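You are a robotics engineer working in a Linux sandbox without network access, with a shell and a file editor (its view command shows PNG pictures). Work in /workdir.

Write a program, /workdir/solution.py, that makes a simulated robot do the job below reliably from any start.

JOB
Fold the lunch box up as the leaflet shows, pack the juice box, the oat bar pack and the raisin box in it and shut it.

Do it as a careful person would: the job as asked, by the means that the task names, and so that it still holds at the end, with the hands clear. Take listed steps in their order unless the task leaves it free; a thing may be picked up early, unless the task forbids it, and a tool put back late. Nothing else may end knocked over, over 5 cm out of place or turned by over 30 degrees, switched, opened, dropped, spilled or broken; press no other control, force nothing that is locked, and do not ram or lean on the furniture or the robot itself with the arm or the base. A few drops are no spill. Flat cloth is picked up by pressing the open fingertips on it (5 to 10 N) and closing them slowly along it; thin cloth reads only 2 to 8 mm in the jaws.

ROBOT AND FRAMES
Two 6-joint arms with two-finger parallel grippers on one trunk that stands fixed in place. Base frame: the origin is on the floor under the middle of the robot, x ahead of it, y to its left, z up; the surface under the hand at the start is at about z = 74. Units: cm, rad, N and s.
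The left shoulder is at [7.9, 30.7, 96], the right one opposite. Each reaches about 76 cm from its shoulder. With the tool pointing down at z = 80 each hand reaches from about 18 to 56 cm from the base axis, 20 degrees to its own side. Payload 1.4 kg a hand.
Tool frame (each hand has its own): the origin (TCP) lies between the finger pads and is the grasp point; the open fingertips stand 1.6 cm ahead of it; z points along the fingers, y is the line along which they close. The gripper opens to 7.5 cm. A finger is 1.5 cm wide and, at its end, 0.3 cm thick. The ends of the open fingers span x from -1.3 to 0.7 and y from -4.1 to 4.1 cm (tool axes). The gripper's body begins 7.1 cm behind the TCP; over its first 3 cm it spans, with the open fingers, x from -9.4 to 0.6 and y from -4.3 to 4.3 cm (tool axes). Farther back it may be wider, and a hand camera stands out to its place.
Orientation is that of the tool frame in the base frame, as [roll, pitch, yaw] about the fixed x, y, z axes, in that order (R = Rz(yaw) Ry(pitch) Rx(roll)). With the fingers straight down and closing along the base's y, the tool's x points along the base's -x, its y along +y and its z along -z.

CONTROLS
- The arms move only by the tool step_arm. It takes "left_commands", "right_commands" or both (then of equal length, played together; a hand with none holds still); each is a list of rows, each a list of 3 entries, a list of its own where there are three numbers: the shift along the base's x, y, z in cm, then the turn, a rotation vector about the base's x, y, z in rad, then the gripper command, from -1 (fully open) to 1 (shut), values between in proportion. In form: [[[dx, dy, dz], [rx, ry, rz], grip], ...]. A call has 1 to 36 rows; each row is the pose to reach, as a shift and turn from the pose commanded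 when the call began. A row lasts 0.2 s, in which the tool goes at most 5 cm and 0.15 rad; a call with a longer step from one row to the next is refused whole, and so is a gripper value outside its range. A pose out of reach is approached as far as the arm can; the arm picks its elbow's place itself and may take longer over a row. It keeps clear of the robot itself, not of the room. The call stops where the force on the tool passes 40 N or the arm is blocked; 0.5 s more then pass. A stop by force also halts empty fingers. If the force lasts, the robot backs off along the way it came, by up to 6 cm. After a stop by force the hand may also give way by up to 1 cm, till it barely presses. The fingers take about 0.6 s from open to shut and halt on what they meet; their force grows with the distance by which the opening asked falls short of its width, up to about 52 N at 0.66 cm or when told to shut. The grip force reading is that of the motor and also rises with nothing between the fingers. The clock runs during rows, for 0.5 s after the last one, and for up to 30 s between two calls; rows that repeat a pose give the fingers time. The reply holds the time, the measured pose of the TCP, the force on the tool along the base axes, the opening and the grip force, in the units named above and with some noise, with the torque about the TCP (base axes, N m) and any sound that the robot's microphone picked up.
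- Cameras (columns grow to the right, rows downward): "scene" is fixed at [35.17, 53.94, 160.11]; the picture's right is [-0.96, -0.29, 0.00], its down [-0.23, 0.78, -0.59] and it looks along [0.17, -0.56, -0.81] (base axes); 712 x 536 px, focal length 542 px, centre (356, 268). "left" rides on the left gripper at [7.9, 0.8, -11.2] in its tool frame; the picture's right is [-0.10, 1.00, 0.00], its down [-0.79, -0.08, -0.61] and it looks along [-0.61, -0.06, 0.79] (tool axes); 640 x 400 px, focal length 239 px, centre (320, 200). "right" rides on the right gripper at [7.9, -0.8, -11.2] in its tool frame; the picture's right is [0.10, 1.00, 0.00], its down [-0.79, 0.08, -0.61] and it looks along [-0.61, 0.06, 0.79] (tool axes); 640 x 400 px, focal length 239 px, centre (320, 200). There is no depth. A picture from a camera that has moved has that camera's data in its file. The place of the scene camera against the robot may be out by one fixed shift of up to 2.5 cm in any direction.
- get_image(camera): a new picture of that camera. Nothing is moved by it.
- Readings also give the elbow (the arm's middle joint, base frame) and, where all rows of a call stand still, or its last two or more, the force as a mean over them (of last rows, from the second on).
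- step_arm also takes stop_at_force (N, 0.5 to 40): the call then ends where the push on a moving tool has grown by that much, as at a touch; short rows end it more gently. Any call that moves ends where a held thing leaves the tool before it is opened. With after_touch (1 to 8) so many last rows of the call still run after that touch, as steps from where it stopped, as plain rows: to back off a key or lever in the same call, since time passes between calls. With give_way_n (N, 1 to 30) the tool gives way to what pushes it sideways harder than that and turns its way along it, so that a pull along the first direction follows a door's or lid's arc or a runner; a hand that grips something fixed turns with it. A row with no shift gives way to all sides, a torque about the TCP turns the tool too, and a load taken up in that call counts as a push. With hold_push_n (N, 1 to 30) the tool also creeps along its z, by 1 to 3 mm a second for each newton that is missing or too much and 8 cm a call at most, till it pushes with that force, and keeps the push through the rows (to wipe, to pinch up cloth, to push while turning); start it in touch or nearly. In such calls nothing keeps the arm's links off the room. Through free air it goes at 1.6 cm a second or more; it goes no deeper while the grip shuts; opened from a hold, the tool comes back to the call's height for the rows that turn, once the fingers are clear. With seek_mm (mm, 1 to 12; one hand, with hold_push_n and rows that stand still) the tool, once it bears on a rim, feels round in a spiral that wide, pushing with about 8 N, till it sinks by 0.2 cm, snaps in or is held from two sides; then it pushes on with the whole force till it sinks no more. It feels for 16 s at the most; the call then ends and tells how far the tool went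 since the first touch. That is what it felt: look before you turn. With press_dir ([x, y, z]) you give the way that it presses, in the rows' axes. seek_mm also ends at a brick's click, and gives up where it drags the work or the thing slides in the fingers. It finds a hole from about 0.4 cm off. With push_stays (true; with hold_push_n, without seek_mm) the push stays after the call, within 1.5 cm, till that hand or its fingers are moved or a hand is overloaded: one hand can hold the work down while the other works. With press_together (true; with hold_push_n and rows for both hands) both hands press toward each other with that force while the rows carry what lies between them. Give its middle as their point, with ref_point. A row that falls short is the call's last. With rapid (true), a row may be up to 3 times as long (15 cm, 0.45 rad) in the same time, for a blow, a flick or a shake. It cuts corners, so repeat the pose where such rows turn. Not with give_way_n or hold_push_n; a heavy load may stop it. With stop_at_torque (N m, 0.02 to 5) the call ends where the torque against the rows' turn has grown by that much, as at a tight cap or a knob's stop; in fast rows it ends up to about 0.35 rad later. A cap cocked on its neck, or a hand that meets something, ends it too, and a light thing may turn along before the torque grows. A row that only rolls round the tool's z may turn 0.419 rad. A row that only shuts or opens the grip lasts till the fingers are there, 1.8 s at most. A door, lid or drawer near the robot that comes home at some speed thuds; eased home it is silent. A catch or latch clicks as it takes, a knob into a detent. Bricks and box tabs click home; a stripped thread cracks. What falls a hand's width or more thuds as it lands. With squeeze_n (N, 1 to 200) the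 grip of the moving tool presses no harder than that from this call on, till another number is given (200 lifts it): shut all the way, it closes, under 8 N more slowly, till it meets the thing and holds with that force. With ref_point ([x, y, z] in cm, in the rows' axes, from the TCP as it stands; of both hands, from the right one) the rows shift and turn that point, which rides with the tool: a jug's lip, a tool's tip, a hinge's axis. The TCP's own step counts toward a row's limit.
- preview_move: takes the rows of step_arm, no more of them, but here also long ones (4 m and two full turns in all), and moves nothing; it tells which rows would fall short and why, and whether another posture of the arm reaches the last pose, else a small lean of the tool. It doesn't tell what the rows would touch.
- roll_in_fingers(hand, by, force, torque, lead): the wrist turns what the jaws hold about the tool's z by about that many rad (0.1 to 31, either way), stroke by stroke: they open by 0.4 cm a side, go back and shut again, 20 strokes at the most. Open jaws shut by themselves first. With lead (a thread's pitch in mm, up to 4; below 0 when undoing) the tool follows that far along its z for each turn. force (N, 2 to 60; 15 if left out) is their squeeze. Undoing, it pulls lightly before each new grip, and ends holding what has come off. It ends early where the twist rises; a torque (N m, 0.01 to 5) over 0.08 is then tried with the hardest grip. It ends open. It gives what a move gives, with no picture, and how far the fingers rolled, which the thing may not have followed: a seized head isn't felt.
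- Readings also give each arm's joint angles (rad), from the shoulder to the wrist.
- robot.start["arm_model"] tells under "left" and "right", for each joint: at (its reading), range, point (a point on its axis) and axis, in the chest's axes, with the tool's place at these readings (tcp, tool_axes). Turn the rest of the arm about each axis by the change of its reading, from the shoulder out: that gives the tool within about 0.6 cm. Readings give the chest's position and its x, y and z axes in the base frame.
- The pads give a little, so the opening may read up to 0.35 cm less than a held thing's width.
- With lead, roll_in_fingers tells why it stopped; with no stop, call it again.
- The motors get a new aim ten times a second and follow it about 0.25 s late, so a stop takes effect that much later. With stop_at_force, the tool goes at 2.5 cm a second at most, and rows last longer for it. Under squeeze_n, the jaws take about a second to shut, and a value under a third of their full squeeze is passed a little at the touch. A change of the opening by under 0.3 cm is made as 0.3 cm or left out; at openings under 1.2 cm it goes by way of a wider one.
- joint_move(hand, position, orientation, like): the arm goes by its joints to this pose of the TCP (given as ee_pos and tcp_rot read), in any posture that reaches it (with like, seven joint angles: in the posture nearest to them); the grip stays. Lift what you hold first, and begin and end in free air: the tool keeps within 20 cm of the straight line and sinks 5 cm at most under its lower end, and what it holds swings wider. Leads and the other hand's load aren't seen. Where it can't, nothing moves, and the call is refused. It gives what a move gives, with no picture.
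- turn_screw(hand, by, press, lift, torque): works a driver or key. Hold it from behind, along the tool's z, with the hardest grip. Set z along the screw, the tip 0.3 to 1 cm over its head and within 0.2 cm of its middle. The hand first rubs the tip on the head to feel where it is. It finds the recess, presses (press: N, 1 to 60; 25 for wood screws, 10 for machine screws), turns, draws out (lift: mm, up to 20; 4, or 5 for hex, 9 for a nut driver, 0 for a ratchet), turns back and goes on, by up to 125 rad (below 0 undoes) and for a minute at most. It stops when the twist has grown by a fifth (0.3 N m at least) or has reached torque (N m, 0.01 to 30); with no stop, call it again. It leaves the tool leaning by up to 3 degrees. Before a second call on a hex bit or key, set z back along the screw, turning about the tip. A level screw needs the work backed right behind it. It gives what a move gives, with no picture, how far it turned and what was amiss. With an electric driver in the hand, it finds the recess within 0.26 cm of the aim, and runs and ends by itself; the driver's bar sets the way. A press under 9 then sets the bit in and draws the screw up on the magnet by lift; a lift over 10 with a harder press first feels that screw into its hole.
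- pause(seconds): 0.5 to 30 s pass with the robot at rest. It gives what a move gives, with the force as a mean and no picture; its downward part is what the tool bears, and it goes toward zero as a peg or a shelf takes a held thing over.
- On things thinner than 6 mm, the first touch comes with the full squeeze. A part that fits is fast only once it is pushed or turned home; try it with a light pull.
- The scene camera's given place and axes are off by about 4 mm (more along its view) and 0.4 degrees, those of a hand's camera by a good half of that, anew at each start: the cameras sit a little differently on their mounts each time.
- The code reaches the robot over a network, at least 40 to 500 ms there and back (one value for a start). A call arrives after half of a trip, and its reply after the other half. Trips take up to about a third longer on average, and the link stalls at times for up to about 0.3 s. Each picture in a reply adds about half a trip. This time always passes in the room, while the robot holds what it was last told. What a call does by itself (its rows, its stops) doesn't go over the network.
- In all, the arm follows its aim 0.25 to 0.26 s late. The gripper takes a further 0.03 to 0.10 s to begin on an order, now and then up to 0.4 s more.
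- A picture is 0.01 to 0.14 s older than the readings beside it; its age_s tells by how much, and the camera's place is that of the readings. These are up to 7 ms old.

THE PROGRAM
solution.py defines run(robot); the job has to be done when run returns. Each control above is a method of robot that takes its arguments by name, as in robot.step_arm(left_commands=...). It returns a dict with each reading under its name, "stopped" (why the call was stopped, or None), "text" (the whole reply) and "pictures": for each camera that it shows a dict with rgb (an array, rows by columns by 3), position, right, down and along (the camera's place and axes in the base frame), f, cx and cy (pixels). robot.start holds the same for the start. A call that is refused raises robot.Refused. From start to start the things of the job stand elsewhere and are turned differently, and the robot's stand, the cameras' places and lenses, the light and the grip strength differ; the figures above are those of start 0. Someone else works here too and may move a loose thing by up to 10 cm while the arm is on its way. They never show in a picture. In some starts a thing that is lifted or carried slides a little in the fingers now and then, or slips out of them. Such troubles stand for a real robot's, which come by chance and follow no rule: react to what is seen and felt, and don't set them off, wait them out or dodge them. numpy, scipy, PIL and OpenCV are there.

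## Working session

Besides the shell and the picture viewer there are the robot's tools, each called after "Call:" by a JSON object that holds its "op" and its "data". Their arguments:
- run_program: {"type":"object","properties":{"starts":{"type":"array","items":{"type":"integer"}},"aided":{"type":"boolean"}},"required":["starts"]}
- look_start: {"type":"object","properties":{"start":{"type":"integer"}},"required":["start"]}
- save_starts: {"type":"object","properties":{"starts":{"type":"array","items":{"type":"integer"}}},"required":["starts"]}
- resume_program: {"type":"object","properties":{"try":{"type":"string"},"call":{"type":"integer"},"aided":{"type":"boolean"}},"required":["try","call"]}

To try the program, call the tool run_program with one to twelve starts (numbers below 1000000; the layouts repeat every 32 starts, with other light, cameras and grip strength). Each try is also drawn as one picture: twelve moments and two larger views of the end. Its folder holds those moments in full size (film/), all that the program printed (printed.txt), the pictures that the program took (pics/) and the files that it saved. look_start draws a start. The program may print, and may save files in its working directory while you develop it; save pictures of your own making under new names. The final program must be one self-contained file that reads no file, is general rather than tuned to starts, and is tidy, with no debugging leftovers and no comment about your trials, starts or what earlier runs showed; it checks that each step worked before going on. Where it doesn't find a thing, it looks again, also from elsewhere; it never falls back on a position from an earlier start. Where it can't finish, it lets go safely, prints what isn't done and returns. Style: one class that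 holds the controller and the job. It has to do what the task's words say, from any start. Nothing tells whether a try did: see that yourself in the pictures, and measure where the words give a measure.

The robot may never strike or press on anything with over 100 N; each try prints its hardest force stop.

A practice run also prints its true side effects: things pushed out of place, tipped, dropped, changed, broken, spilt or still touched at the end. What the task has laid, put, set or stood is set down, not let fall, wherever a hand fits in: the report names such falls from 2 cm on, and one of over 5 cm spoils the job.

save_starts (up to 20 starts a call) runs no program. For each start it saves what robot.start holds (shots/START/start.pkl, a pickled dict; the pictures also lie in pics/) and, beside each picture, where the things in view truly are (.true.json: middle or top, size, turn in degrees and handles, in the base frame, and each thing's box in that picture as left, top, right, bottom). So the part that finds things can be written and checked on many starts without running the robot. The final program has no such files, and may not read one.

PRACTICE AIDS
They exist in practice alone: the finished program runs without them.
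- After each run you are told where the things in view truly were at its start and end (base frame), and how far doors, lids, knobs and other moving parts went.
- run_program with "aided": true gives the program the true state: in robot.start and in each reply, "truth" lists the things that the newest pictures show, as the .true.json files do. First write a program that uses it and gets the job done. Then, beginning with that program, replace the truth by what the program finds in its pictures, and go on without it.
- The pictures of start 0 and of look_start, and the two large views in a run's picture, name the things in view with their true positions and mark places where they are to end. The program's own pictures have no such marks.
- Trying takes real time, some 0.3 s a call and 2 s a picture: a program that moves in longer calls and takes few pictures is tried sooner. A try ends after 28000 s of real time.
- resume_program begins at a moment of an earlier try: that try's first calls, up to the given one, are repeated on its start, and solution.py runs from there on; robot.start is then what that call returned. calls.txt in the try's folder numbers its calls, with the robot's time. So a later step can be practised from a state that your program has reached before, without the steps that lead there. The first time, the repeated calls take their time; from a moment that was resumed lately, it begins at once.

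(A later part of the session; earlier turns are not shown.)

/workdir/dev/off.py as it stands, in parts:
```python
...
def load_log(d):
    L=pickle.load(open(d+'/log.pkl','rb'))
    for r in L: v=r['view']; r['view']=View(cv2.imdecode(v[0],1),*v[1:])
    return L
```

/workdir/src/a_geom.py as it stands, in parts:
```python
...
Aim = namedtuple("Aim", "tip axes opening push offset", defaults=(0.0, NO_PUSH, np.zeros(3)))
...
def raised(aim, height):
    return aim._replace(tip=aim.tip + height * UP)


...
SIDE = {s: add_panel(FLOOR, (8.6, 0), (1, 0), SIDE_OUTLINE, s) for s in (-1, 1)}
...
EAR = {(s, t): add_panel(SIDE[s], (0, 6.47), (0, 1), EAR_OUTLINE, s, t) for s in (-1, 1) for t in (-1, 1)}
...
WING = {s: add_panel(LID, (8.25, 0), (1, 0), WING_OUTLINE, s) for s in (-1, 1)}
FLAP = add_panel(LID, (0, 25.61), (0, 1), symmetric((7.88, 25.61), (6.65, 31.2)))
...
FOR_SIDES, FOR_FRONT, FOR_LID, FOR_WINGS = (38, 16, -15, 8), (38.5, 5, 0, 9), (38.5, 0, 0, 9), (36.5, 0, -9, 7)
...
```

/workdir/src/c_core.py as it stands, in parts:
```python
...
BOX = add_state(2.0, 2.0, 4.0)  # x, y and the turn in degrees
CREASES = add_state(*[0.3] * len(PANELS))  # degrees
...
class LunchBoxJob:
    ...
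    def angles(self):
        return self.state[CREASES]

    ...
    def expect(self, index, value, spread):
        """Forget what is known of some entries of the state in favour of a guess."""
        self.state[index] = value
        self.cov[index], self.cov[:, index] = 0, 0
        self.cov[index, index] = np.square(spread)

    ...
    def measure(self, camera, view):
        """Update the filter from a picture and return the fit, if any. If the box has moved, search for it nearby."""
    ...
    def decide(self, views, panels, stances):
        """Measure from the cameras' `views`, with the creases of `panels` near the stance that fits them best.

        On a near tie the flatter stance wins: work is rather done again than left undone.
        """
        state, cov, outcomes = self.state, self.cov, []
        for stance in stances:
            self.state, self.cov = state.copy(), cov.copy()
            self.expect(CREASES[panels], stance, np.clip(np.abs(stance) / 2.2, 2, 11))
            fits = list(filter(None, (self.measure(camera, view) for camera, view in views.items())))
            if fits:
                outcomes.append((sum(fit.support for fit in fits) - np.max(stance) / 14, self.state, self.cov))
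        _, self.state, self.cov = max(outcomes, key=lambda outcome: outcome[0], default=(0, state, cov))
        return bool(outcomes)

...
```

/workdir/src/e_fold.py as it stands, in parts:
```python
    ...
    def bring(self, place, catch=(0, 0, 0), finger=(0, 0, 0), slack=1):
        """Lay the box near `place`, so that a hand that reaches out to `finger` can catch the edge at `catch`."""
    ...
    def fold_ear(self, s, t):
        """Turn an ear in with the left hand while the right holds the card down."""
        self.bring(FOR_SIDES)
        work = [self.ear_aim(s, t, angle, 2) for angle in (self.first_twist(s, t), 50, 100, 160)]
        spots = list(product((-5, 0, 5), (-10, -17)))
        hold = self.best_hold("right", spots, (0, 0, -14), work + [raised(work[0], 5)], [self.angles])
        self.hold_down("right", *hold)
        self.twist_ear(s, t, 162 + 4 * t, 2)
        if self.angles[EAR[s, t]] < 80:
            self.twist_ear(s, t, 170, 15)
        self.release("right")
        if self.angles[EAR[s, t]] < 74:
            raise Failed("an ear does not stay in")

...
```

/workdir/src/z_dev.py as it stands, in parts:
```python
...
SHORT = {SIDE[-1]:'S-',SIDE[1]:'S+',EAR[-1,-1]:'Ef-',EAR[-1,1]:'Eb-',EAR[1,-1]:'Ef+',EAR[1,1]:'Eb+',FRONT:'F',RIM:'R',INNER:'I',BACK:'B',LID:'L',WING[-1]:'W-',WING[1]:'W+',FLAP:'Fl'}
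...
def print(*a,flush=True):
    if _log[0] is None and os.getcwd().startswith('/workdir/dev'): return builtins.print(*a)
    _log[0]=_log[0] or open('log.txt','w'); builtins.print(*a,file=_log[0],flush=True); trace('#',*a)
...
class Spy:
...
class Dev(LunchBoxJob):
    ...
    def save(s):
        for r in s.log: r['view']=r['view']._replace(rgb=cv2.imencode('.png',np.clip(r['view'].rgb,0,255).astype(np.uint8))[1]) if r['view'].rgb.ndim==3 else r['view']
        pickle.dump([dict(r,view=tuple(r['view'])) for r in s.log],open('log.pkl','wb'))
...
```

```bash
cd /workdir; sed -n 272,326p src/e_fold.py; cat src/d_job.py src/g_steps.py; cat src/z_dev.py; cat dev/miss.py; grep -n "STANCES" -A12 src/a_geom.py | head -40
```

```text
        work += [raised(work[0], 6)] + [self.carry_aim(fold, fold.length - 1.7, angle, 0, 2.2) for angle in carrying]
        push = (*3 * PANELS[fold.panel].outward, -18)
        return self.best_hold("right", fold.holds, push, work, self.folded(fold.panel, 90, fold.farthest - 8))

    def fold_up(self, fold):
        """Raise a panel with the left hand while the right holds the card down."""
        self.bring(fold.place, *(self.swing(fold.panel, fold.catch_at, fold.length + beyond, 0) for beyond in (0, 3.5)))
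        self.hold_down("right", *self.plan_fold(fold))
        if self.angles[fold.panel] < 15:
            self.catch_edge(fold)
        self.crease(fold, fold.farthest, fold.wait)
        if self.angles[fold.panel] < fold.least:
            self.crease(fold, fold.farthest + 10, 20)
        self.release("right")
        if self.angles[fold.panel] < fold.least - 6:
            raise Failed("a panel does not stay up")

    def crease(self, fold, angle, wait):
        """Carry a lifted panel `angle` degrees round its hinge, hold it there and let it spring back."""
        aim, length = partial(self.carry_aim, fold), fold.length
        start = self.angles[fold.panel] - np.interp(self.angles[fold.panel], (30, 90), (0, 35))
        outside = aim(length + 1, start, 1.3)
        self.travel("left", raised(outside, 5), 7)
        self.move({"left": [outside]})
        stages = np.linspace(start, angle, int((angle - start) / 10))
        arc = [aim(length - 0.7, a, 1.1, 1.5) if a < 80 else aim(length - 1.7, a, 0, 2.2) for a in stages]
        self.move({"left": arc + [aim(length - 1.7, angle, 0, fold.force)]}, speed=0.7)
        self.wait(wait)
        rest = 0.55 * angle
        clear = aim(length + 1, rest - 28)
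        easing = [aim(length - 1.7, a) for a in np.linspace(angle, rest - 15, 5)]
        self.move({"left": easing + [clear, raised(clear, 5)]}, speed=1.5, rest=2)
        self.loosen(0.3, 1)
        ears = [ear for ear in EAR.values() if PANELS[ear].parent == fold.panel]
        folded = [rest] + [-10] * len(ears)  # the table bends a side's ears back
        self.see_which("left", [fold.panel, *ears], folded, self.angles[[fold.panel, *ears]])

    # ------------------------------------------------------------ ears

    def ear_aim(self, s, t, angle, opening=0.0, stands=None):
        """An aim with the left fingers turned to `angle`, astride an ear that `stands` at this or another angle."""
        ear = EAR[s, t]
        axes = turn(2, np.radians(self.state[BOX[2]])) @ panel_frames(self.folded(ear, angle)[0])[0][ear]
        x, z = axes @ (0, s * t, 0), axes @ (-s, 0, 0)
        turns, shifts = panel_frames(self.folded(ear, angle if stands is None else stands)[0])
        spot = turns[ear] @ (s * 12.7, t * (10.6 + 0.4 * s), 0) + shifts[ear]
        return self.within_reach("left", Aim(self.at(*spot), np.c_[x, np.cross(z, x), z], opening))

    def first_twist(self, s, t):
        """The least angle from which the left hand can turn an ear."""
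        for angle in max(8, self.angles[EAR[s, t]]) + np.arange(0, 25, 6):
            with suppress(Failed):
                self.ear_aim(s, t, angle - 4, stands=self.angles[EAR[s, t]] - 4)
                return angle
        raise Failed("the left hand cannot reach an ear")
    # ------------------------------------------------------------ getting ready

    @staticmethod
    def parked(hand):
        return Aim(np.array([26.0, 42.0 * SIGN[hand], TABLE + 20]), tool_axes(0), OPEN)

    def park(self, *hands):
        away = [hand for hand in hands if np.linalg.norm(self.aim[hand].tip - self.parked(hand).tip) > 1]
        if away:
            self.move({hand: self.route(hand, self.parked(hand), 12) for hand in away}, rest=2)
        for hand in away:
            self.check_command(hand)

    def lookout(self, hand, spot, height=13, facing=0):
        """An aim from which a hand's camera sees the table round `spot` (x, y)."""
        reach = np.append(spot[:2], TABLE + height) - shoulder(hand)
        outward, distance = bearing(reach), np.hypot(*reach[:2])
        tip = shoulder(hand) + reach + heading(outward) * (np.clip(distance - 3, 24, 52) - distance)
        return self.within_reach(hand, Aim(tip, tool_axes(outward + facing, outward, 12), OPEN))

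    def find_box(self):
        """Search the whole table for the box: with the fixed camera, then from several places with the hands'."""
        self.park(*HANDS)
        for camera, spot in [("scene", None)] + [(hand, (42, y)) for y in (15, 0, 30) for hand in HANDS]:
            if spot:
                self.travel(camera, self.lookout(camera, spot, 22), 22, rest=3)
            view = self.picture(camera)
            grid = np.arange(24, 66, 2), np.arange(-16, 46, 2), np.arange(-180, 180, 4)
            self.expect(BOX, search_box(self.corrected(camera, view, self.state), self.angles, *grid), (3, 3, 5))
            found = self.measure(camera, view)
            if spot:
                self.park(camera)
            if found:
                return
        raise Failed("the lunch box was not found")

    def inspect(self, panel):
        """Look at the box from two sides to tell how a panel stands; tells whether the box was made out."""
        spot, height, views = self.at(*0.6 * PANELS[panel].outline.mean(0)), 26 if self.angles[BACK] > 20 else 20, {}
        for hand in HANDS:
            self.travel(hand, self.lookout(hand, spot + (0, 6 * SIGN[hand], 0), height), height + 2, rest=3)
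            views[hand] = self.picture(hand)
            self.park(hand)
        return self.decide(views, *STANCES[panel])

    def calibrate(self, hand):
        """Look at the flat blank from several postures of an arm; returns the pictures."""
        views, seen = [], 0
        for shift, height, facing in ((0, 17, 0), (4, 11, 65), (-4, 12, -65), (-8, 8, 0)):
            self.move({hand: [self.lookout(hand, self.at(0, 4) + (0, shift, 0), height, facing)]}, rest=3)
            views.append(self.picture(hand))
            seen += bool(self.measure(hand, views[-1]))
        self.find_fingertips(hand, views)
        if seen < 3:
            raise Failed(f"the {hand} hand's camera did not make out the blank")
        return views

    def survey(self):
        """Find the blank, calibrate both arms on it, and chart the table and the packs."""
        self.find_box()
        for hand in HANDS:
            for view in self.calibrate(hand):
                self.chart(hand, view)
            self.move({hand: [self.lookout(hand, (42, 28 * SIGN[hand]), 20)]}, rest=3)
            self.chart(hand, self.picture(hand))
            self.park(hand)
        view = self.picture("scene")
        self.measure("scene", view)
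        self.chart("scene", view)
        self.draw_bounds()

    def chart(self, camera, view):
        """Note the bare table and the packs that a picture shows."""
        view = self.corrected(camera, view, self.state)
        self.bare |= bare_table(view)
        for pack in PACKS:
            sighting = fit_pack(view, pack)
            if sighting and sighting.miss < self.packs.get(pack, Sighting(None, 3)).miss:
                self.packs[pack] = sighting

    def draw_bounds(self):
        """From the chart, find the table's near edge, its right end, and for each y the x where the leaflet begins."""
        self.edge = MAP_X[np.argmax(self.bare.sum(1) > 12)] - 0.5
        self.right_end = MAP_Y[np.argmax(self.bare[MAP_X < 60].sum(0) > 8)]
        things = [block(pack, place, 6) for pack, (place, _) in self.packs.items()] + [self.outline()]
        free = self.bare.astype(np.uint8)
        for points in things:
            cv2.fillConvexPoly(free, cv2.convexHull(np.int32(np.rint(points[:, 1::-1] - (MAP_Y[0], MAP_X[0])))), 1)
        taken = grow(~grow(free, 5), 5) & (MAP[..., 0] > 46) | (MAP[..., 0] == MAP_X[-1])
        self.foot = median_filter(MAP_X[taken.argmax(0)], 7)

    def room_behind(self, points):
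        """How far these points may go along x before one of them meets the leaflet."""
        return (np.interp(points[:, 1], MAP_Y, self.foot) - points[:, 0]).min()

    # ------------------------------------------------------------ the job

    def retreat(self):
        """Let go of everything, a pack only on the table, and take both hands up and away."""
        if self.carrying and self.reading["right_gripper_width"] > 1:
            with suppress(*self.troubles):
                self.set_down()
        self.carrying = None
        for hand in sorted(HANDS, key=lambda hand: np.linalg.norm(self.aim[hand].push)):
            for height in (12, 16, 20):
                with suppress(*self.troubles):
                    width = self.reading[hand + "_gripper_width"]
                    aim = self.aim[hand]._replace(push=NO_PUSH, opening=min(OPEN, width + 1.5) if width > 0.08 else 0.0)
                    self.move({hand: [aim, raised(aim, max(0, TABLE + height - aim.tip[2]))]}, speed=1.5, squeeze_n=200)
                    self.park(hand)
                    break

    def look_again(self, panel):
        """After a mishap in the work on a panel, measure the box's place and creases anew."""
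        self.loosen(2, 5)
        self.cov[CREASES, CREASES] += np.where(self.angles > 8, 6, 2) ** 2
        if self.latched:
            self.expect(CREASES[LATCHED], 90, 1)
        if not self.inspect(panel):
            self.find_box()

    def attempt(self, name, step, panel=FLOOR):
        """Do a step; if it fails, let go, look again and begin it anew."""
        self.trunk_margin, self.holds_tried = 0.0, []
        for self.retries in range(TRIES):
            try:
                return step()
            except self.troubles as trouble:
                print(f"Trouble with {name}: {trouble}")
                self.retreat()
                if self.retries == TRIES - 1:
                    raise GaveUp from trouble
                with suppress(*self.troubles):
                    self.look_again(panel)

    def steps(self):
        """The job in the leaflet's order, each step with the panel that it moves; the lid is shut last."""

        def folding(name, fold):
            return name, partial(self.fold_up, fold), fold.panel

        return [
            ("finding the blank", self.survey),
            ("making room", self.clear_table),
            folding("the far side", FAR_SIDE),
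            folding("the near side", NEAR_SIDE),
            *(("an ear", partial(self.fold_ear, s, t), EAR[s, t]) for s, t in product((1, -1), (-1, 1))),
            ("the front wall", self.fold_front, FRONT),
            folding("the far wing", FAR_WING),
            folding("the near wing", NEAR_WING),
            folding("the flap", LID_FLAP),
            ("the back wall", self.raise_back, BACK),
            *((f"packing the {pack.name}", partial(self.stow, pack)) for pack in PACKS),
            ("shutting the lid", self.shut_lid, BACK),
        ]

    def run(self):
        steps = self.steps()
        for k, step in enumerate(steps):
            try:
                self.attempt(*step)
            except GaveUp:
                print("Not done:", ", ".join(name for name, *_ in steps[k:]))
                return
        print("The lunch box is folded, packed and shut.")

import pickle, os, time
np.set_printoptions(precision=1, suppress=True, linewidth=220)
TRUE_NAMES = {SIDE[-1]:'left side',SIDE[1]:'right side',EAR[-1,-1]:'left front ear',EAR[-1,1]:'left back ear',EAR[1,-1]:'right front ear',EAR[1,1]:'right back ear',FRONT:'front wall',RIM:'wall top',INNER:'inner wall',BACK:'back wall',LID:'lid',WING[-1]:'left lid wing',WING[1]:'right lid wing',FLAP:'lid flap'}
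SHORT = {SIDE[-1]:'S-',SIDE[1]:'S+',EAR[-1,-1]:'Ef-',EAR[-1,1]:'Eb-',EAR[1,-1]:'Ef+',EAR[1,1]:'Eb+',FRONT:'F',RIM:'R',INNER:'I',BACK:'B',LID:'L',WING[-1]:'W-',WING[1]:'W+',FLAP:'Fl'}
T0=time.time()
import builtins
_log=[None,None]
def print(*a,flush=True):
    if _log[0] is None and os.getcwd().startswith('/workdir/dev'): return builtins.print(*a)
    _log[0]=_log[0] or open('log.txt','w'); builtins.print(*a,file=_log[0],flush=True); trace('#',*a)
def trace(*a):
    _log[1]=_log[1] or open('trace.txt','w'); builtins.print(*a,file=_log[1],flush=True)
class Spy:
    limit=3000
    def __init__(s, robot):
        s.robot=robot; s.start=robot.start; s.Refused=robot.Refused; s.n=0; s.T={}; s.fresh={}; s.note(robot.start); s.t=0; s.t0=time.time()
    def note(s, r):
        if r.get('truth'):
            s.fresh={t['name'].replace('lunch box ',''):t for t in r['truth']}; s.T.update(s.fresh)
        s.t=r.get('time',getattr(s,'t',0))
        extra={k:v for k,v in r.items() if not(k.startswith(('left_','right_','chest','left joints','right joints')) or k in('text','time','pictures','truth','arm_model')) and v and not k.startswith(('stopped in','stops so','head pan'))}
        if extra: trace(r.get('text'))
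        if extra: print('   !', s.n, str(extra).replace('hand out of reach, approached as far as the arm can','')[:130])
        return r
    def __getattr__(s, name):
        def call(**kw):
            if time.time()-s.t0>Spy.limit: raise TimeoutError('dev limit')
            s.n+=1; return s.note(getattr(s.robot,name)(**kw))
        return call
class Dev(LunchBoxJob):
    use_truth=False; quiet=False; shown={}; first=0; last=None
    def __init__(s, robot, resume=None):
        spy=Spy(robot); s.log=[]
        if resume:
            d=pickle.load(open(resume,'rb')); spy.n=d.pop('n'); spy.T=d.pop('T'); s.troubles=(Failed,robot.Refused); s.gains={c:np.float32([.96,1,1.04]) for c in('scene',*HANDS)}; s.holds_tried=[]; s.laid_in=set(); s.__dict__.update(d); s.reading=robot.start; s.robot=spy; s.packs={PACKS[i]:Sighting(np.r_[g[0],PACKS[i].size[2]/2][:4],g[1]) for i,g in d.get('packs',{}).items()}; s.aim={h:Aim(*a[:4],*([a[4] if np.ndim(a[4]) else a[4]*ACROSS] if len(a)>4 else [])) for h,a in s.aim.items()}
        else: super().__init__(spy)
    def mark(s, name, text=''):
        d={k:v for k,v in s.__dict__.items() if k not in('troubles','robot','log','first','last','quiet','use_truth','used','inner','all','holds_tried','laid_in','drops','todo')}; d['n']=s.robot.n; d['T']=s.robot.T; d['aim']={h:tuple(a) for h,a in s.aim.items()}; d['packs']={PACKS.index(p):tuple(g) for p,g in s.packs.items()}
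        pickle.dump(d,open(f'ck_{name}.pkl','wb')); print('==',name,text,'call',s.robot.n,'t',round(s.robot.t),'real',round(time.time()-T0),'cpu',round(time.process_time()))
    def steps(s):
        s.all=super().steps(); return s.all[s.first:s.last]
    all=()
    def attempt(s, name, step, *a):
        k=[i for i,x in enumerate(s.all) if x[1] is step]
        if k: s.mark(str(k[0]),name)
        return super().attempt(name,step,*a)
    def hold_down(s, hand, best, room, *a):
        if room<3: print('   pin room %.1f'%room)
        return super().hold_down(hand,best,room,*a)
    def draw_bounds(s):
        super().draw_bounds(); print(' edge',s.edge,'end',s.right_end,'foot',s.foot[30:110:8],{p.name[0]:(g.place.round(),round(g.miss,1)) for p,g in s.packs.items()})
    def send(s, rows, options):
        import sys
        f=sys._getframe(1)
        while f.f_code.co_name in('move','send','travel'): f=f.f_back
        try: return super().send(rows,options)
        finally:
            for h in rows[0]:
                tip,ax=s.where(h,s.aim[h].offset); trace(s.robot.n,'%.0f'%s.robot.t,f.f_code.co_name,h[0],len(rows),'aim',s.in_box_frame(s.aim[h].tip),'push',s.aim[h].push,'err',tip-s.aim[h].tip,'F',s.reading[h+'_wrist_force'],'w',s.reading[h+'_gripper_width'])
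    def stroke(s,hand,*a):
        r=super().stroke(hand,*a)
        if s.spy_strokes: s.robot.get_image(camera=hand); t=s.true_angles(); print('  stroke',a[2],a[3][-1][0],r,' '.join('%s=%.1f'%(SHORT[i],t[i]) for i in (FRONT,RIM,INNER) if i in t))
        elif not r: print('  slip',a[2],a[3][-1][0])
        return r
    spy_strokes=False
    dbgs={}; used=None
    def fit_view(s, camera, view):
        f,sl=super().fit_view(camera,view); s.dbgs[id(f.change)]=fit_box.debug; return f,sl
    def absorb(s, slope, change, information): s.used=change; super().absorb(slope,change,information)
    inner=False
    def decide(s, views, panels, stances):
        recs=[dict(n=s.robot.n,camera=c,view=v,state=s.state.copy(),cov=s.cov.copy(),truth=dict(s.robot.fresh),cit=s.camera_in_tool,dbg=None,aim={h:tuple(a) for h,a in s.aim.items()},decide=(panels,stances)) for c,v in views.items()]
        s.inner=True
        try: ok=super().decide(views,panels,stances)
        finally: s.inner=False
        for r in recs: r['after']=s.state.copy()
        s.log+=recs; ta={i:s.robot.T[n]['now'] for i,n in TRUE_NAMES.items() if n in s.robot.T}; b=s.robot.T.get('lunch box')
        if not s.quiet: print(' decide',s.robot.n,ok,s.state[BOX].round(1),b and '(%s %s %s)'%(*b['centre'][:2],b['yaw']),' '.join('%s=%.0f(%s)'%(SHORT[i],s.angles[i],ta.get(i)) for i in SHORT if i in panels or abs(ta.get(i,s.angles[i])-s.angles[i])>4))
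        return ok
    def true_angles(s): return {i:s.robot.fresh[n]['now'] for i,n in TRUE_NAMES.items() if n in s.robot.fresh}
    def measure(s, camera, view):
        if s.inner: return super().measure(camera, view)
        ta=s.true_angles(); rec=dict(n=s.robot.n,camera=camera,view=view,state=s.state.copy(),cov=s.cov.copy(),truth=dict(s.robot.fresh),cit=s.camera_in_tool); s.log.append(rec)
        if s.use_truth:
            for i,a in ta.items(): s.expect(CREASES[i],a,.7)
        fit_box.debug=None; before=s.state[BOX].copy()
        rec['aim']={h:tuple(a) for h,a in s.aim.items()}; f=super().measure(camera, view); rec['after']=s.state.copy(); fit_box.debug=s.dbgs.get(id(s.used)) if f else fit_box.debug; rec['dbg']=fit_box.debug
        b=s.robot.fresh.get('lunch box')
        if (not s.quiet) or not f:
            dbg=fit_box.debug
            print(' look',s.robot.n,camera[0],'%d/%d'%(dbg[1].sum(),dbg[2].sum()) if dbg else '', 'box' if f else 'BAD',s.state[BOX].round(1),b and '(%s %s %s t%s)'%(*b['centre'][:2],b['yaw'],b['tilt']),
              ' '.join('%s%.0f'%(SHORT[i]+'=',s.angles[i])+('(%.0f)'%ta[i] if i in ta and abs(ta[i]-s.angles[i])>1.5 else '') for i in SHORT if abs(s.angles[i]-rec['state'][CREASES[i]])>1.5 or abs(ta.get(i,s.angles[i])-s.angles[i])>3))
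        return f
    def sight(s, pack, *a):
        g=super().sight(pack,*a); t=s.robot.fresh.get(pack.name)
        print(' sight',s.robot.n,pack.name[0],g and '%s miss %.2f'%(g.place,g.miss),t and '(%s %s %s yaw %s t%s)'%(*t['centre'],t['yaw'],t['tilt'])); return g
    def peek(s, tag='', camera='scene'):
        s.robot.get_image(camera=camera); b=s.robot.fresh.get('lunch box')
        print(' peek',s.robot.n,tag,b and '(%s %s %s t%s)'%(*b['centre'][:2],b['yaw'],b['tilt']),' '.join('%s=%.0f'%(SHORT[i],a) for i,a in s.true_angles().items() if abs(a-s.shown.get(i,0))>1.5)); s.shown=s.true_angles()
    def st(s, h, tag=''):
        tip,ax=s.where(h,s.aim[h].offset); print('  ',tag,h[0],'aim',s.in_box_frame(s.aim[h].tip),'err',tip-s.aim[h].tip,'F',s.reading[h+'_wrist_force'],'w',s.reading[h+'_gripper_width'])
    def save(s):
        for r in s.log: r['view']=r['view']._replace(rgb=cv2.imencode('.png',np.clip(r['view'].rgb,0,255).astype(np.uint8))[1]) if r['view'].rgb.ndim==3 else r['view']
        pickle.dump([dict(r,view=tuple(r['view'])) for r in s.log],open('log.pkl','wb'))
def dev_at(robot, rundir, step, n):
    """State at call n (a look) of a logged run."""
    j=Dev(robot,f'/workdir/runs/{rundir}/ck_{step}.pkl'); r=[r for r in pickle.load(open(f'/workdir/runs/{rundir}/log.pkl','rb')) if r['n']<=n][-1]
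    j.state,j.cov=r['after'].copy(),r['cov'].copy(); j.robot.n=n
    for h in HANDS:
        j.aim[h]=Aim(*r['aim'][h]); j.joints[h]=j.joints_for(h,j.aim[h])[0]; j.lag[h]=np.zeros(6); j.sent[h]=j.command_for(h,j.aim[h]); j.check_command(h) if not j.aim[h].push.any() else 0
    return j
class Miss(Dev):
    missing=False
    def chance(s):
        s.rng=getattr(s,'rng',None) or np.random.default_rng(int(abs(s.state[BOX]).sum()*1000))
        return s.rng.random()<0.17
    def carry_aim(s,*a):
        aim=super().carry_aim(*a); return raised(aim,3.5) if s.missing else aim
    def ear_aim(s,*a,**k):
        aim=super().ear_aim(*a,**k); return raised(aim,5.5) if s.missing else aim
    def crease(s,fold,*a):
        s.missing=s.angles[fold.panel]<40 and s.chance()
        if s.missing: print('  INJECT crease',SHORT[fold.panel])
        try: super().crease(fold,*a)
        finally: s.missing=False
    def twist_ear(s,a,b,*c):
        s.missing=s.angles[EAR[a,b]]<20 and s.chance()
        if s.missing: print('  INJECT ear',SHORT[EAR[a,b]])
        try: super().twist_ear(a,b,*c)
        finally: s.missing=False
    def mark(s,*a):
        rng=s.__dict__.pop('rng',None); super().mark(*a); s.rng=rng
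def run(robot):
    Spy.limit=4200; j=Miss(robot)
    try: j.run()
    except Exception:
        import traceback; print(traceback.format_exc()); raise
    finally: j.save()
235:STANCES = {
236-    FLOOR: ([FLOOR], [0]),
237-    **{panel: ([panel], [0, 28, 52, 72, 92]) for panel in (*SIDE.values(), *WING.values(), FLAP)},
238-    **{ear: ([ear], [-10, 20, 48, 70, 92]) for ear in EAR.values()},
239-    FRONT: (
240-        [FRONT, RIM, INNER],
241-        [(0, 0, 0), (0, 1, 21), (5, 10, 48), (25, 10, 50), (45, 15, 60), (50, 22, 85), (70, 25, 100), (90, 90, 90)],
242-    ),
243-    BACK: ([BACK, LID], [(0, 0), (16, -2), (22, -33), (42, 5), (50, 30), (70, 45), (85, 65), (90, 90)]),
244-}
245-
246-MIDDLE = 5.5  # v of the middle of the flat blank
247-
```

```bash
cd /workdir; cat dev/k4.py; cat dev/off.py | head -30; ls runs | grep ^107; grep -n "INJECT" -A3 runs/107_*1029*/log.txt runs/107_*1034*/log.txt | cut -c1-190 | head -60; grep -n "^FAR_SIDE" -B14 -A8 src/a_geom.py
```

```text
exec(open('/workdir/dev/off.py').read())
class R:
    start={}; Refused=Exception
d='/workdir/runs/106_start1054'; L=load_log(d); j=Dev(R,d+'/ck_3.pkl'); r=L[-1]; a=L[-2]
j.state,j.cov=a['after'].copy(),r['cov'].copy(); j.aim={h:Aim(*x) for h,x in r['aim'].items()}; j.picture=lambda c:r['view']
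P=[SIDE[-1],EAR[-1,-1],EAR[-1,1]]
j.see_which('left',P,[83.6,-10,-10],j.angles[P]); print(j.angles[P])
j.see_which('left',[EAR[1,1]],88,j.angles[EAR[1,1]]); print(j.angles[EAR[1,1]])
import pickle,json,glob,sys,time
src=''.join(open(f).read() for f in sorted(glob.glob('/workdir/src/[a-x]_*.py'))+['/workdir/src/z_dev.py'])
src=src.replace('    if x @ prior @ x > 45:','    fit_box.debug = (edges(x)[0][keep], matched, matched | missing)\n    if x @ prior @ x > 45:')
exec(compile(src,'sol','exec'))
POSES=pickle.load(open('/workdir/dev/poses.pkl','rb'))
def start(k): return pickle.load(open(f'/workdir/shots/{k}/start.pkl','rb'))
def truepose(k): p=POSES[k]; return np.array([p[0],p[1],np.degrees(p[2])])
class Fake:
    def __init__(s,k): s.start=start(k); s.Refused=Exception
def rundir(n): return sorted(glob.glob('/workdir/runs/%03d_*'%n))
def load_log(d):
    L=pickle.load(open(d+'/log.pkl','rb'))
    for r in L: v=r['view']; r['view']=View(cv2.imdecode(v[0],1),*v[1:])
    return L
107_start1025
107_start1026
107_start1029
107_start1034
107_start1038
107_start1044
107_start1046
107_start1047
107_start1049
107_start1053
107_start1054
107_start1118
runs/107_start1029/log.txt:65:  INJECT ear Eb+
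runs/107_start1029/log.txt-66- look 207 l 153/224 box [ 38.6  15.5 -11.5] (39.0 15.5 -12.0 t0) 
runs/107_start1029/log.txt-67- decide 212 True [ 38.6  15.7 -11.5] (39.0 15.5 -12.0) Eb+=-8(-8.7)
runs/107_start1029/log.txt:68:  INJECT ear Eb+
runs/107_start1029/log.txt-69- look 214 l 133/192 box [ 38.6  15.7 -11.5] (39.0 15.5 -12.0 t0) 
runs/107_start1029/log.txt-70- decide 219 True [ 38.6  15.7 -11.5] (39.0 15.5 -12.0) Eb+=-8(-8.7)
runs/107_start1029/log.txt-71-Trouble with an ear: an ear does not stay in
--
runs/107_start1029/log.txt:112:  INJECT crease W-
runs/107_start1029/log.txt-113- decide 399 True [ 35.4   0.1 -10.6] (35.5 0.1 -11.0) R=90(83.3) I=90(96.1) W-=81(32.8)
runs/107_start1029/log.txt-114- decide 405 True [ 35.3   0.2 -10.7] (35.5 0.1 -11.0) R=90(83.3) I=90(96.2) W-=81(32.7)
runs/107_start1029/log.txt-115-== 11 the flap call 408 t 1254 real 2432 cpu 183
--
runs/107_start1034/log.txt:39:  INJECT crease S-
runs/107_start1034/log.txt-40- decide 137 True [ 40.3  15.4 -15.6] (40.3 15.6 -16.0) S-=29(31.8) S+=81(87.3) Ef-=0(-0.0) Eb-=0(0.1)
runs/107_start1034/log.txt-41- decide 143 True [ 40.2  15.4 -15.6] (40.3 15.6 -16.0) S-=32(94.4) S+=81(87.3) Ef-=0(-33.4) Eb-=0(-32.4)
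runs/107_start1034/log.txt-42-Trouble with the near side: a panel does not stay up
--
runs/107_start1034/log.txt:65:  INJECT ear Eb-
runs/107_start1034/log.txt-66- look 234 l 141/175 box [ 40.4  15.9 -16.8] (40.6 15.7 -17.0 t0) Eb-=1(-13)
runs/107_start1034/log.txt-67- decide 239 True [ 40.4  15.9 -16.8] (40.6 15.7 -17.0) Eb-=89(-12.8)
runs/107_start1034/log.txt-68-== 8 the front wall call 242 t 814 real 1480 cpu 123
242-    ),
243-    BACK: ([BACK, LID], [(0, 0), (16, -2), (22, -33), (42, 5), (50, 30), (70, 45), (85, 65), (90, 90)]),
244-}
245-
246-MIDDLE = 5.5  # v of the middle of the flat blank
247-
248-# Where the box is laid for each part of the work, so that both hands have room:
249-# x, y, the turn and the least distance from the table's edge.
250-FOR_SIDES, FOR_FRONT, FOR_LID, FOR_WINGS = (38, 16, -15, 8), (38.5, 5, 0, 9), (38.5, 0, 0, 9), (36.5, 0, -9, 7)
251-NEAREST_BRINK = 25.0  # beside a table's edge with a smaller x, the hand has no room between card and trunk
252-
253-# How the left hand raises a panel: its length, where along the hinge it is caught and carried, the hand's facing and
254-# lean, the spots for the other hand, how far, hard and long it is bent, the least angle at rest, and the box's place.
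255-Fold = namedtuple("Fold", "panel length catch_at carry_at posture holds farthest force wait least place")
256:FAR_SIDE = Fold(SIDE[1], 6.2, 0, -1.5, (90, -90, 15), list(product((0, -2, -4), (0, -1))), 152, 5, 15, 79, FOR_SIDES)
257-NEAR_SIDE = FAR_SIDE._replace(panel=SIDE[-1], holds=list(product((0, 2, 4), (0, -1))))
258-FAR_WING = Fold(
259-    WING[1], 5.52, 21.4, 21.4, (-90, -90, 20), list(product((-4, -2, 0), (17, 20))), 157, 2.2, 1, 83, FOR_WINGS
260-)
261-NEAR_WING = FAR_WING._replace(
262-    panel=WING[-1], carry_at=22, posture=(90, -90, 15), holds=list(product((4, 2, 0), (17, 20)))
263-)
264-LID_FLAP = Fold(FLAP, 5.59, -2, -2, (0, -80, 22), list(product((-3, 0, 3), (14, 16))), 120, 2.2, 1, 55, FOR_WINGS)
```

```bash
cd /workdir; cat > dev/k5.py <<'E'
exec(open('/workdir/dev/off.py').read())
class R:
    start={}; Refused=Exception
from PIL import Image
ims=[]
for d,n,ck,extra in (('1029',399,10,[]),('1034',239,7,[-12]),('1034',143,3,[[89,-35,-35]])):
    d='/workdir/runs/107_start'+d; L=load_log(d); j=Dev(R,d+f'/ck_{ck}.pkl'); r=[r for r in L if r['n']==n][0]
    j.aim={h:Aim(*x) for h,x in r['aim'].items()}; j.inner=True; panels,stances=r['decide']
    ims.append(r['view'].rgb)
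    for st in list(stances)+extra:
        j.state,j.cov=r['state'].copy(),r['cov'].copy()
        j.expect(CREASES[panels], st, np.clip(np.abs(st) / 2.2, 2, 11))
        f=j.measure(r['camera'],r['view'])
        builtins.print(n,np.round(st),j.angles[panels].round(),f and (round(f.support,1),round(f.match,2)))
    del L
Image.fromarray(np.vstack(ims)).save('/tmp/m.png')
E
cd dev; python3 k5.py; grep -n "^def fit_box" -A62 ../src/b_vis.py
```

```text
399 [86.] [81.] (np.int64(75), np.float64(0.97))
399 [33.] [32.] (np.int64(67), np.float64(0.93))
239 88 [85.] (np.int64(187), np.float64(0.84))
239 1.0 [1.] (np.int64(186), np.float64(0.84))
239 -12 [-14.] (np.int64(214), np.float64(0.89))
143 [ 89. -10. -10.] [ 94.  -9. -10.] (np.int64(18), np.float64(0.64))
143 [29.  0.  0.] [32.  0.  0.] (np.int64(13), np.float64(0.62))
143 [ 89 -35 -35] [ 94. -34. -35.] (np.int64(36), np.float64(0.7))
81:def fit_box(view, angles, cov, hands):
82-    """Fit the folded outline to a picture taken from `view` (box frame); the spheres `hands` hide parts of it.
83-
84-    The unknowns, with the prior `cov`, are the camera's turn and shift and the change of each crease.
85-    """
86-    direction, strength, trust, clear = edge_maps(view.rgb)
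87-    rng, prior = np.random.default_rng(0), np.linalg.inv(cov)
88-
89-    def edges(x):
90-        moved = view._replace(eye=view.eye + x[3:6], axes=matrix_of(x[:3]) @ view.axes)
91-        points, along = folded_samples(angles + x[6:])
92-        pixels = project(moved, points)
93-        return pixels, project(moved, points + 0.3 * along) - pixels, points
94-
95-    def linearise(x):
96-        pixels, along, points = edges(x)
97-        length = np.linalg.norm(along, axis=1)
98-        keep = in_sight(angles + x[6:], points, view.eye + x[3:6]) & ~behind(hands, points, view.eye) & (length > 0.25)
99-        keep &= ((pixels > 2) & (pixels < np.array(trust.shape[::-1]) - 3)).all(1)
100-        normal = (along[keep] / length[keep, None])[:, ::-1] * [1, -1]
101-        slope = jacobian(lambda y: (edges(y)[0][keep] * normal).sum(1), x, 1e-3)
102-        doubled = np.c_[normal[:, 0] ** 2 - normal[:, 1] ** 2, 2 * normal[:, 0] * normal[:, 1]]
103-        return pixels[keep], normal, doubled[:, None], slope, keep
104-
105-    x, spread = np.zeros(len(cov)), cov
106-    for sigma in (7, 5, 4, 3, 2):  # coarse: sample the unknowns on ever sharper edge maps
107-        pixels, normal, doubled, slope, keep = linearise(x)
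108-        if len(pixels) < 20:
109-            return NO_FIT
110-        across = pixels[:, None] + np.arange(-60, 61)[:, None] * normal[:, None]
111-        profile = (read_at(blur(direction * trust[..., None], sigma) * sigma / 2, across) * doubled).sum(2)
112-        mean = np.zeros(len(x))
113-        for _ in range(3):
114-            tries = mean + rng.standard_normal((1500, len(x))) @ np.linalg.cholesky(spread).T
115-            score = profile[np.arange(len(pixels)), np.clip(np.rint(tries @ slope.T).astype(int) + 60, 0, 120)].sum(1)
116-            best = tries[np.argsort(((x + tries) @ prior * (x + tries)).sum(1) - score)[:100]]
117-            mean, spread = best[:30].mean(0), 0.8 * np.cov(best.T) + 0.25 * spread
118-        x = x + mean
119-    offsets = np.arange(-8, 8.1, 0.5)
120-    for reach in (5, 4, 3, 2.5, 2, 2):  # fine: robust least squares on the nearest edges
121-        pixels, normal, doubled, slope, keep = linearise(x)
122-        if len(pixels) < 20:
123-            return NO_FIT
124-        across = pixels[:, None] + offsets[:, None] * normal[:, None]
125-        edge, aligned = read_at(strength, across), np.clip((read_at(direction, across) * doubled).sum(2), 0, 1)
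126-        peak = (edge >= np.roll(edge, 1, 1)) & (edge > np.roll(edge, -1, 1)) & (np.abs(offsets) < 8)
127-        score = read_at(trust, across) * aligned**3 * peak * np.exp(-0.5 * (offsets / reach) ** 2)
128-        rows, k = np.arange(len(pixels)), score.argmax(1)
129-        before, at, after = edge[rows, k - 1], edge[rows, k], edge[rows, k + 1]
130-        miss = offsets[k] + 0.25 * np.clip((before - after) / np.minimum(before - 2 * at + after, -1e-9), -1, 1)
131-        step = np.zeros(len(x))
132-        for _ in range(4):
133-            weight = score[rows, k] / (1 + (2.5 * (miss - slope @ step) / reach) ** 2) / 2.5**2
134-            information = slope.T @ (slope * weight[:, None])
135-            step = np.linalg.solve(information + prior, slope.T @ (weight * miss) - prior @ x)
136-        x = x + step
137-    matched = (score[rows, k] > 0.3) & (np.abs(miss - slope @ step) < 1.6)
138-    free = SAMPLES[keep, 1] == 0
139-    missing = ~matched & free & (read_at(clear, pixels[None])[0] > 0.5)
140-    if x @ prior @ x > 45:
141-        return NO_FIT
142-    share = matched.sum() / max((matched | missing).sum(), 50)
143-    return Fit(x, information, share, (matched & free).sum() - missing.sum())
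```

View /tmp/m.png

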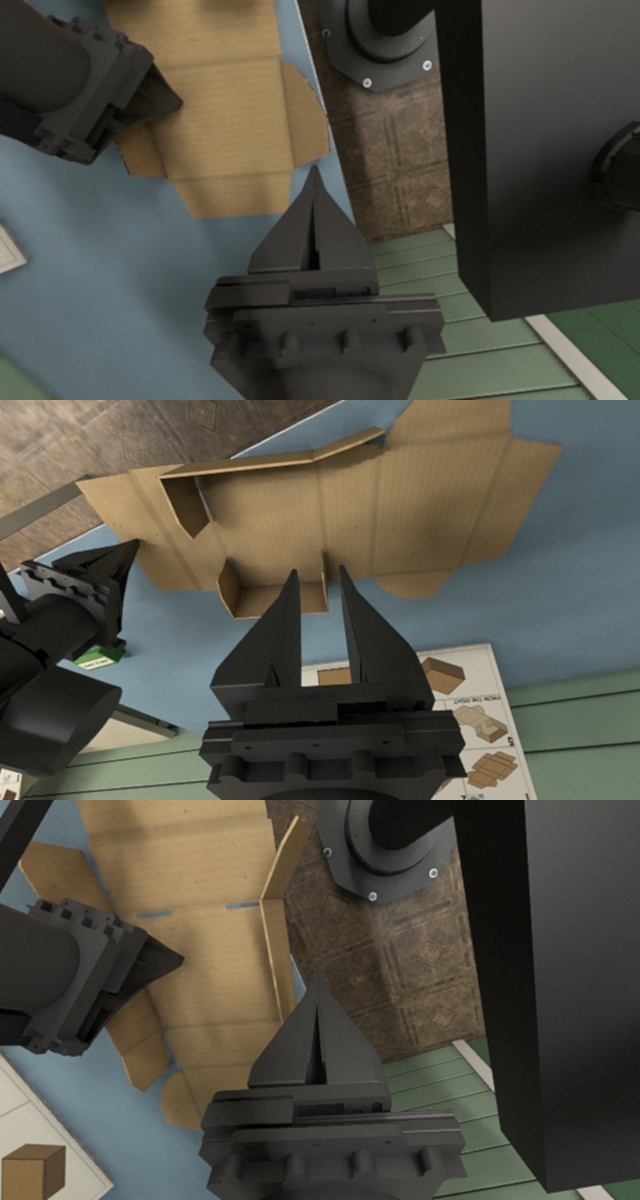

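```bash
cd /workdir; cp -r src src_bak_107; python3 - <<'E'
import re
def sub(f,a,b):
    s=open(f).read(); assert s.count(a)==1,(f,a,s.count(a)); open(f,'w').write(s.replace(a,b))
sub('src/c_core.py','''            if fits:
                outcomes.append((sum(fit.support for fit in fits) - np.max(stance) / 14, self.state, self.cov))
''','''            doubt = np.interp(np.max(stance), (0, 35, 70), (0, 2.5, 15)) / len(views)
            if fits:
                outcomes.append((sum(fit.support for fit in fits) - doubt, self.state, self.cov))
''')
sub('src/a_geom.py','''    **{panel: ([panel], [0, 28, 52, 72, 92]) for panel in (*SIDE.values(), *WING.values(), FLAP)},
    **{ear: ([ear], [-10, 20, 48, 70, 92]) for ear in EAR.values()},
''','''    **{
        side: ([side, EAR[s, -1], EAR[s, 1]], [(0, 0, 0), (28, 0, 0), (52, 0, 0), (76, -10, -10), (90, -19, -19)])
        for s, side in SIDE.items()
    },
    **{ear: ([ear], [-28, -10, 20, 48, 70, 92]) for ear in EAR.values()},
    **{panel: ([panel], [0, 28, 52, 72, 92]) for panel in (*WING.values(), FLAP)},
''')
sub('src/e_fold.py','''        self.bring(fold.place, *(self.swing''','''        if self.angles[fold.panel] > fold.least:
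            return
        self.bring(fold.place, *(self.swing''')
sub('src/e_fold.py','''        if self.angles[fold.panel] < fold.least:
            self.crease(fold, fold.farthest + 10, 20)
''','''        if 45 < self.angles[fold.panel] < fold.least:
            self.crease(fold, fold.farthest + 6, 20)
''')
sub('src/e_fold.py','"a panel does not stay up"','"a panel is not seen to stay up"')
sub('src/e_fold.py','''[rest] + [-10] * len(ears)''','''[rest] + [-10 - 2.3 * (angle - fold.farthest)] * len(ears)''')
sub('src/e_fold.py','''        self.bring(FOR_SIDES)
        work = [self.ear_aim''','''        if self.angles[EAR[s, t]] > 80:
            return
        self.bring(FOR_SIDES)
        work = [self.ear_aim''')
sub('src/e_fold.py','''        if self.angles[EAR[s, t]] < 80:
            self.twist_ear''','''        if 45 < self.angles[EAR[s, t]] < 80:
            self.twist_ear''')
sub('src/e_fold.py','"an ear does not stay in"','"an ear is not seen to stay in"')
sub('src/z_dev.py','''        s.log+=recs; ta=''','''        s.keep(*recs); ta=''')
sub('src/z_dev.py','''cit=s.camera_in_tool); s.log.append(rec)''','''cit=s.camera_in_tool); s.keep(rec)''')
sub('src/z_dev.py','''    def save(s):
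        for r in s.log: r['view']=r['view']._replace(rgb=cv2.imencode('.png',np.clip(r['view'].rgb,0,255).astype(np.uint8))[1]) if r['view'].rgb.ndim==3 else r['view']
''','''    def keep(s,*recs):
        for r in recs: r['view']=r['view']._replace(rgb=cv2.imencode('.png',np.clip(r['view'].rgb,0,255).astype(np.uint8))[1]); s.log.append(r)
    def save(s):
''')
E
cat > dev/miss.py <<'E'
class Miss(Dev):
    missing=False
    def chance(s,p):
        s.rng=getattr(s,'rng',None) or np.random.default_rng(int(abs(s.state[BOX]).sum()*1000))
        return s.rng.random()<p
    def carry_aim(s,*a):
        aim=super().carry_aim(*a); return raised(aim,3.5) if s.missing else aim
    def ear_aim(s,*a,**k):
        aim=super().ear_aim(*a,**k); return raised(aim,5.5) if s.missing else aim
    def crease(s,fold,angle,wait):
        s.missing=s.angles[fold.panel]<40 and not s.retries and s.chance(.3)
        if s.missing: print('  INJECT crease',SHORT[fold.panel])
        elif angle==fold.farthest and not s.retries and s.chance(.35): angle-=22; print('  INJECT weak',SHORT[fold.panel]); fold=fold._replace(farthest=angle)
        try: super().crease(fold,angle,wait)
        finally: s.missing=False
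    def twist_ear(s,a,b,*c):
        s.missing=s.angles[EAR[a,b]]<20 and not s.retries and s.chance(.22)
        if s.missing: print('  INJECT ear',SHORT[EAR[a,b]])
        try: super().twist_ear(a,b,*c)
        finally: s.missing=False
    def mark(s,*a):
        rng=s.__dict__.pop('rng',None); super().mark(*a); s.rng=rng
def run(robot):
    Spy.limit=1300; j=Miss(robot); j.last=8
    try: j.run()
    except Exception:
        import traceback; print(traceback.format_exc()); raise
    finally: j.save()
E
./mk miss; python3 -c "import ast;ast.parse(open('solution.py').read())"; awk 'length>120' src/[a-y]_*.py; grep -n "dbgs" src/z_dev.py | cut -c1-150
```

```text
67:    dbgs={}; used=None
69:        f,sl=super().fit_view(camera,view); s.dbgs[id(f.change)]=fit_box.debug; return f,sl
88:        rec['aim']={h:tuple(a) for h,a in s.aim.items()}; f=super().measure(camera, view); rec['after']=s.state.copy(); fit_box.debug=s.dbgs.get(id
```

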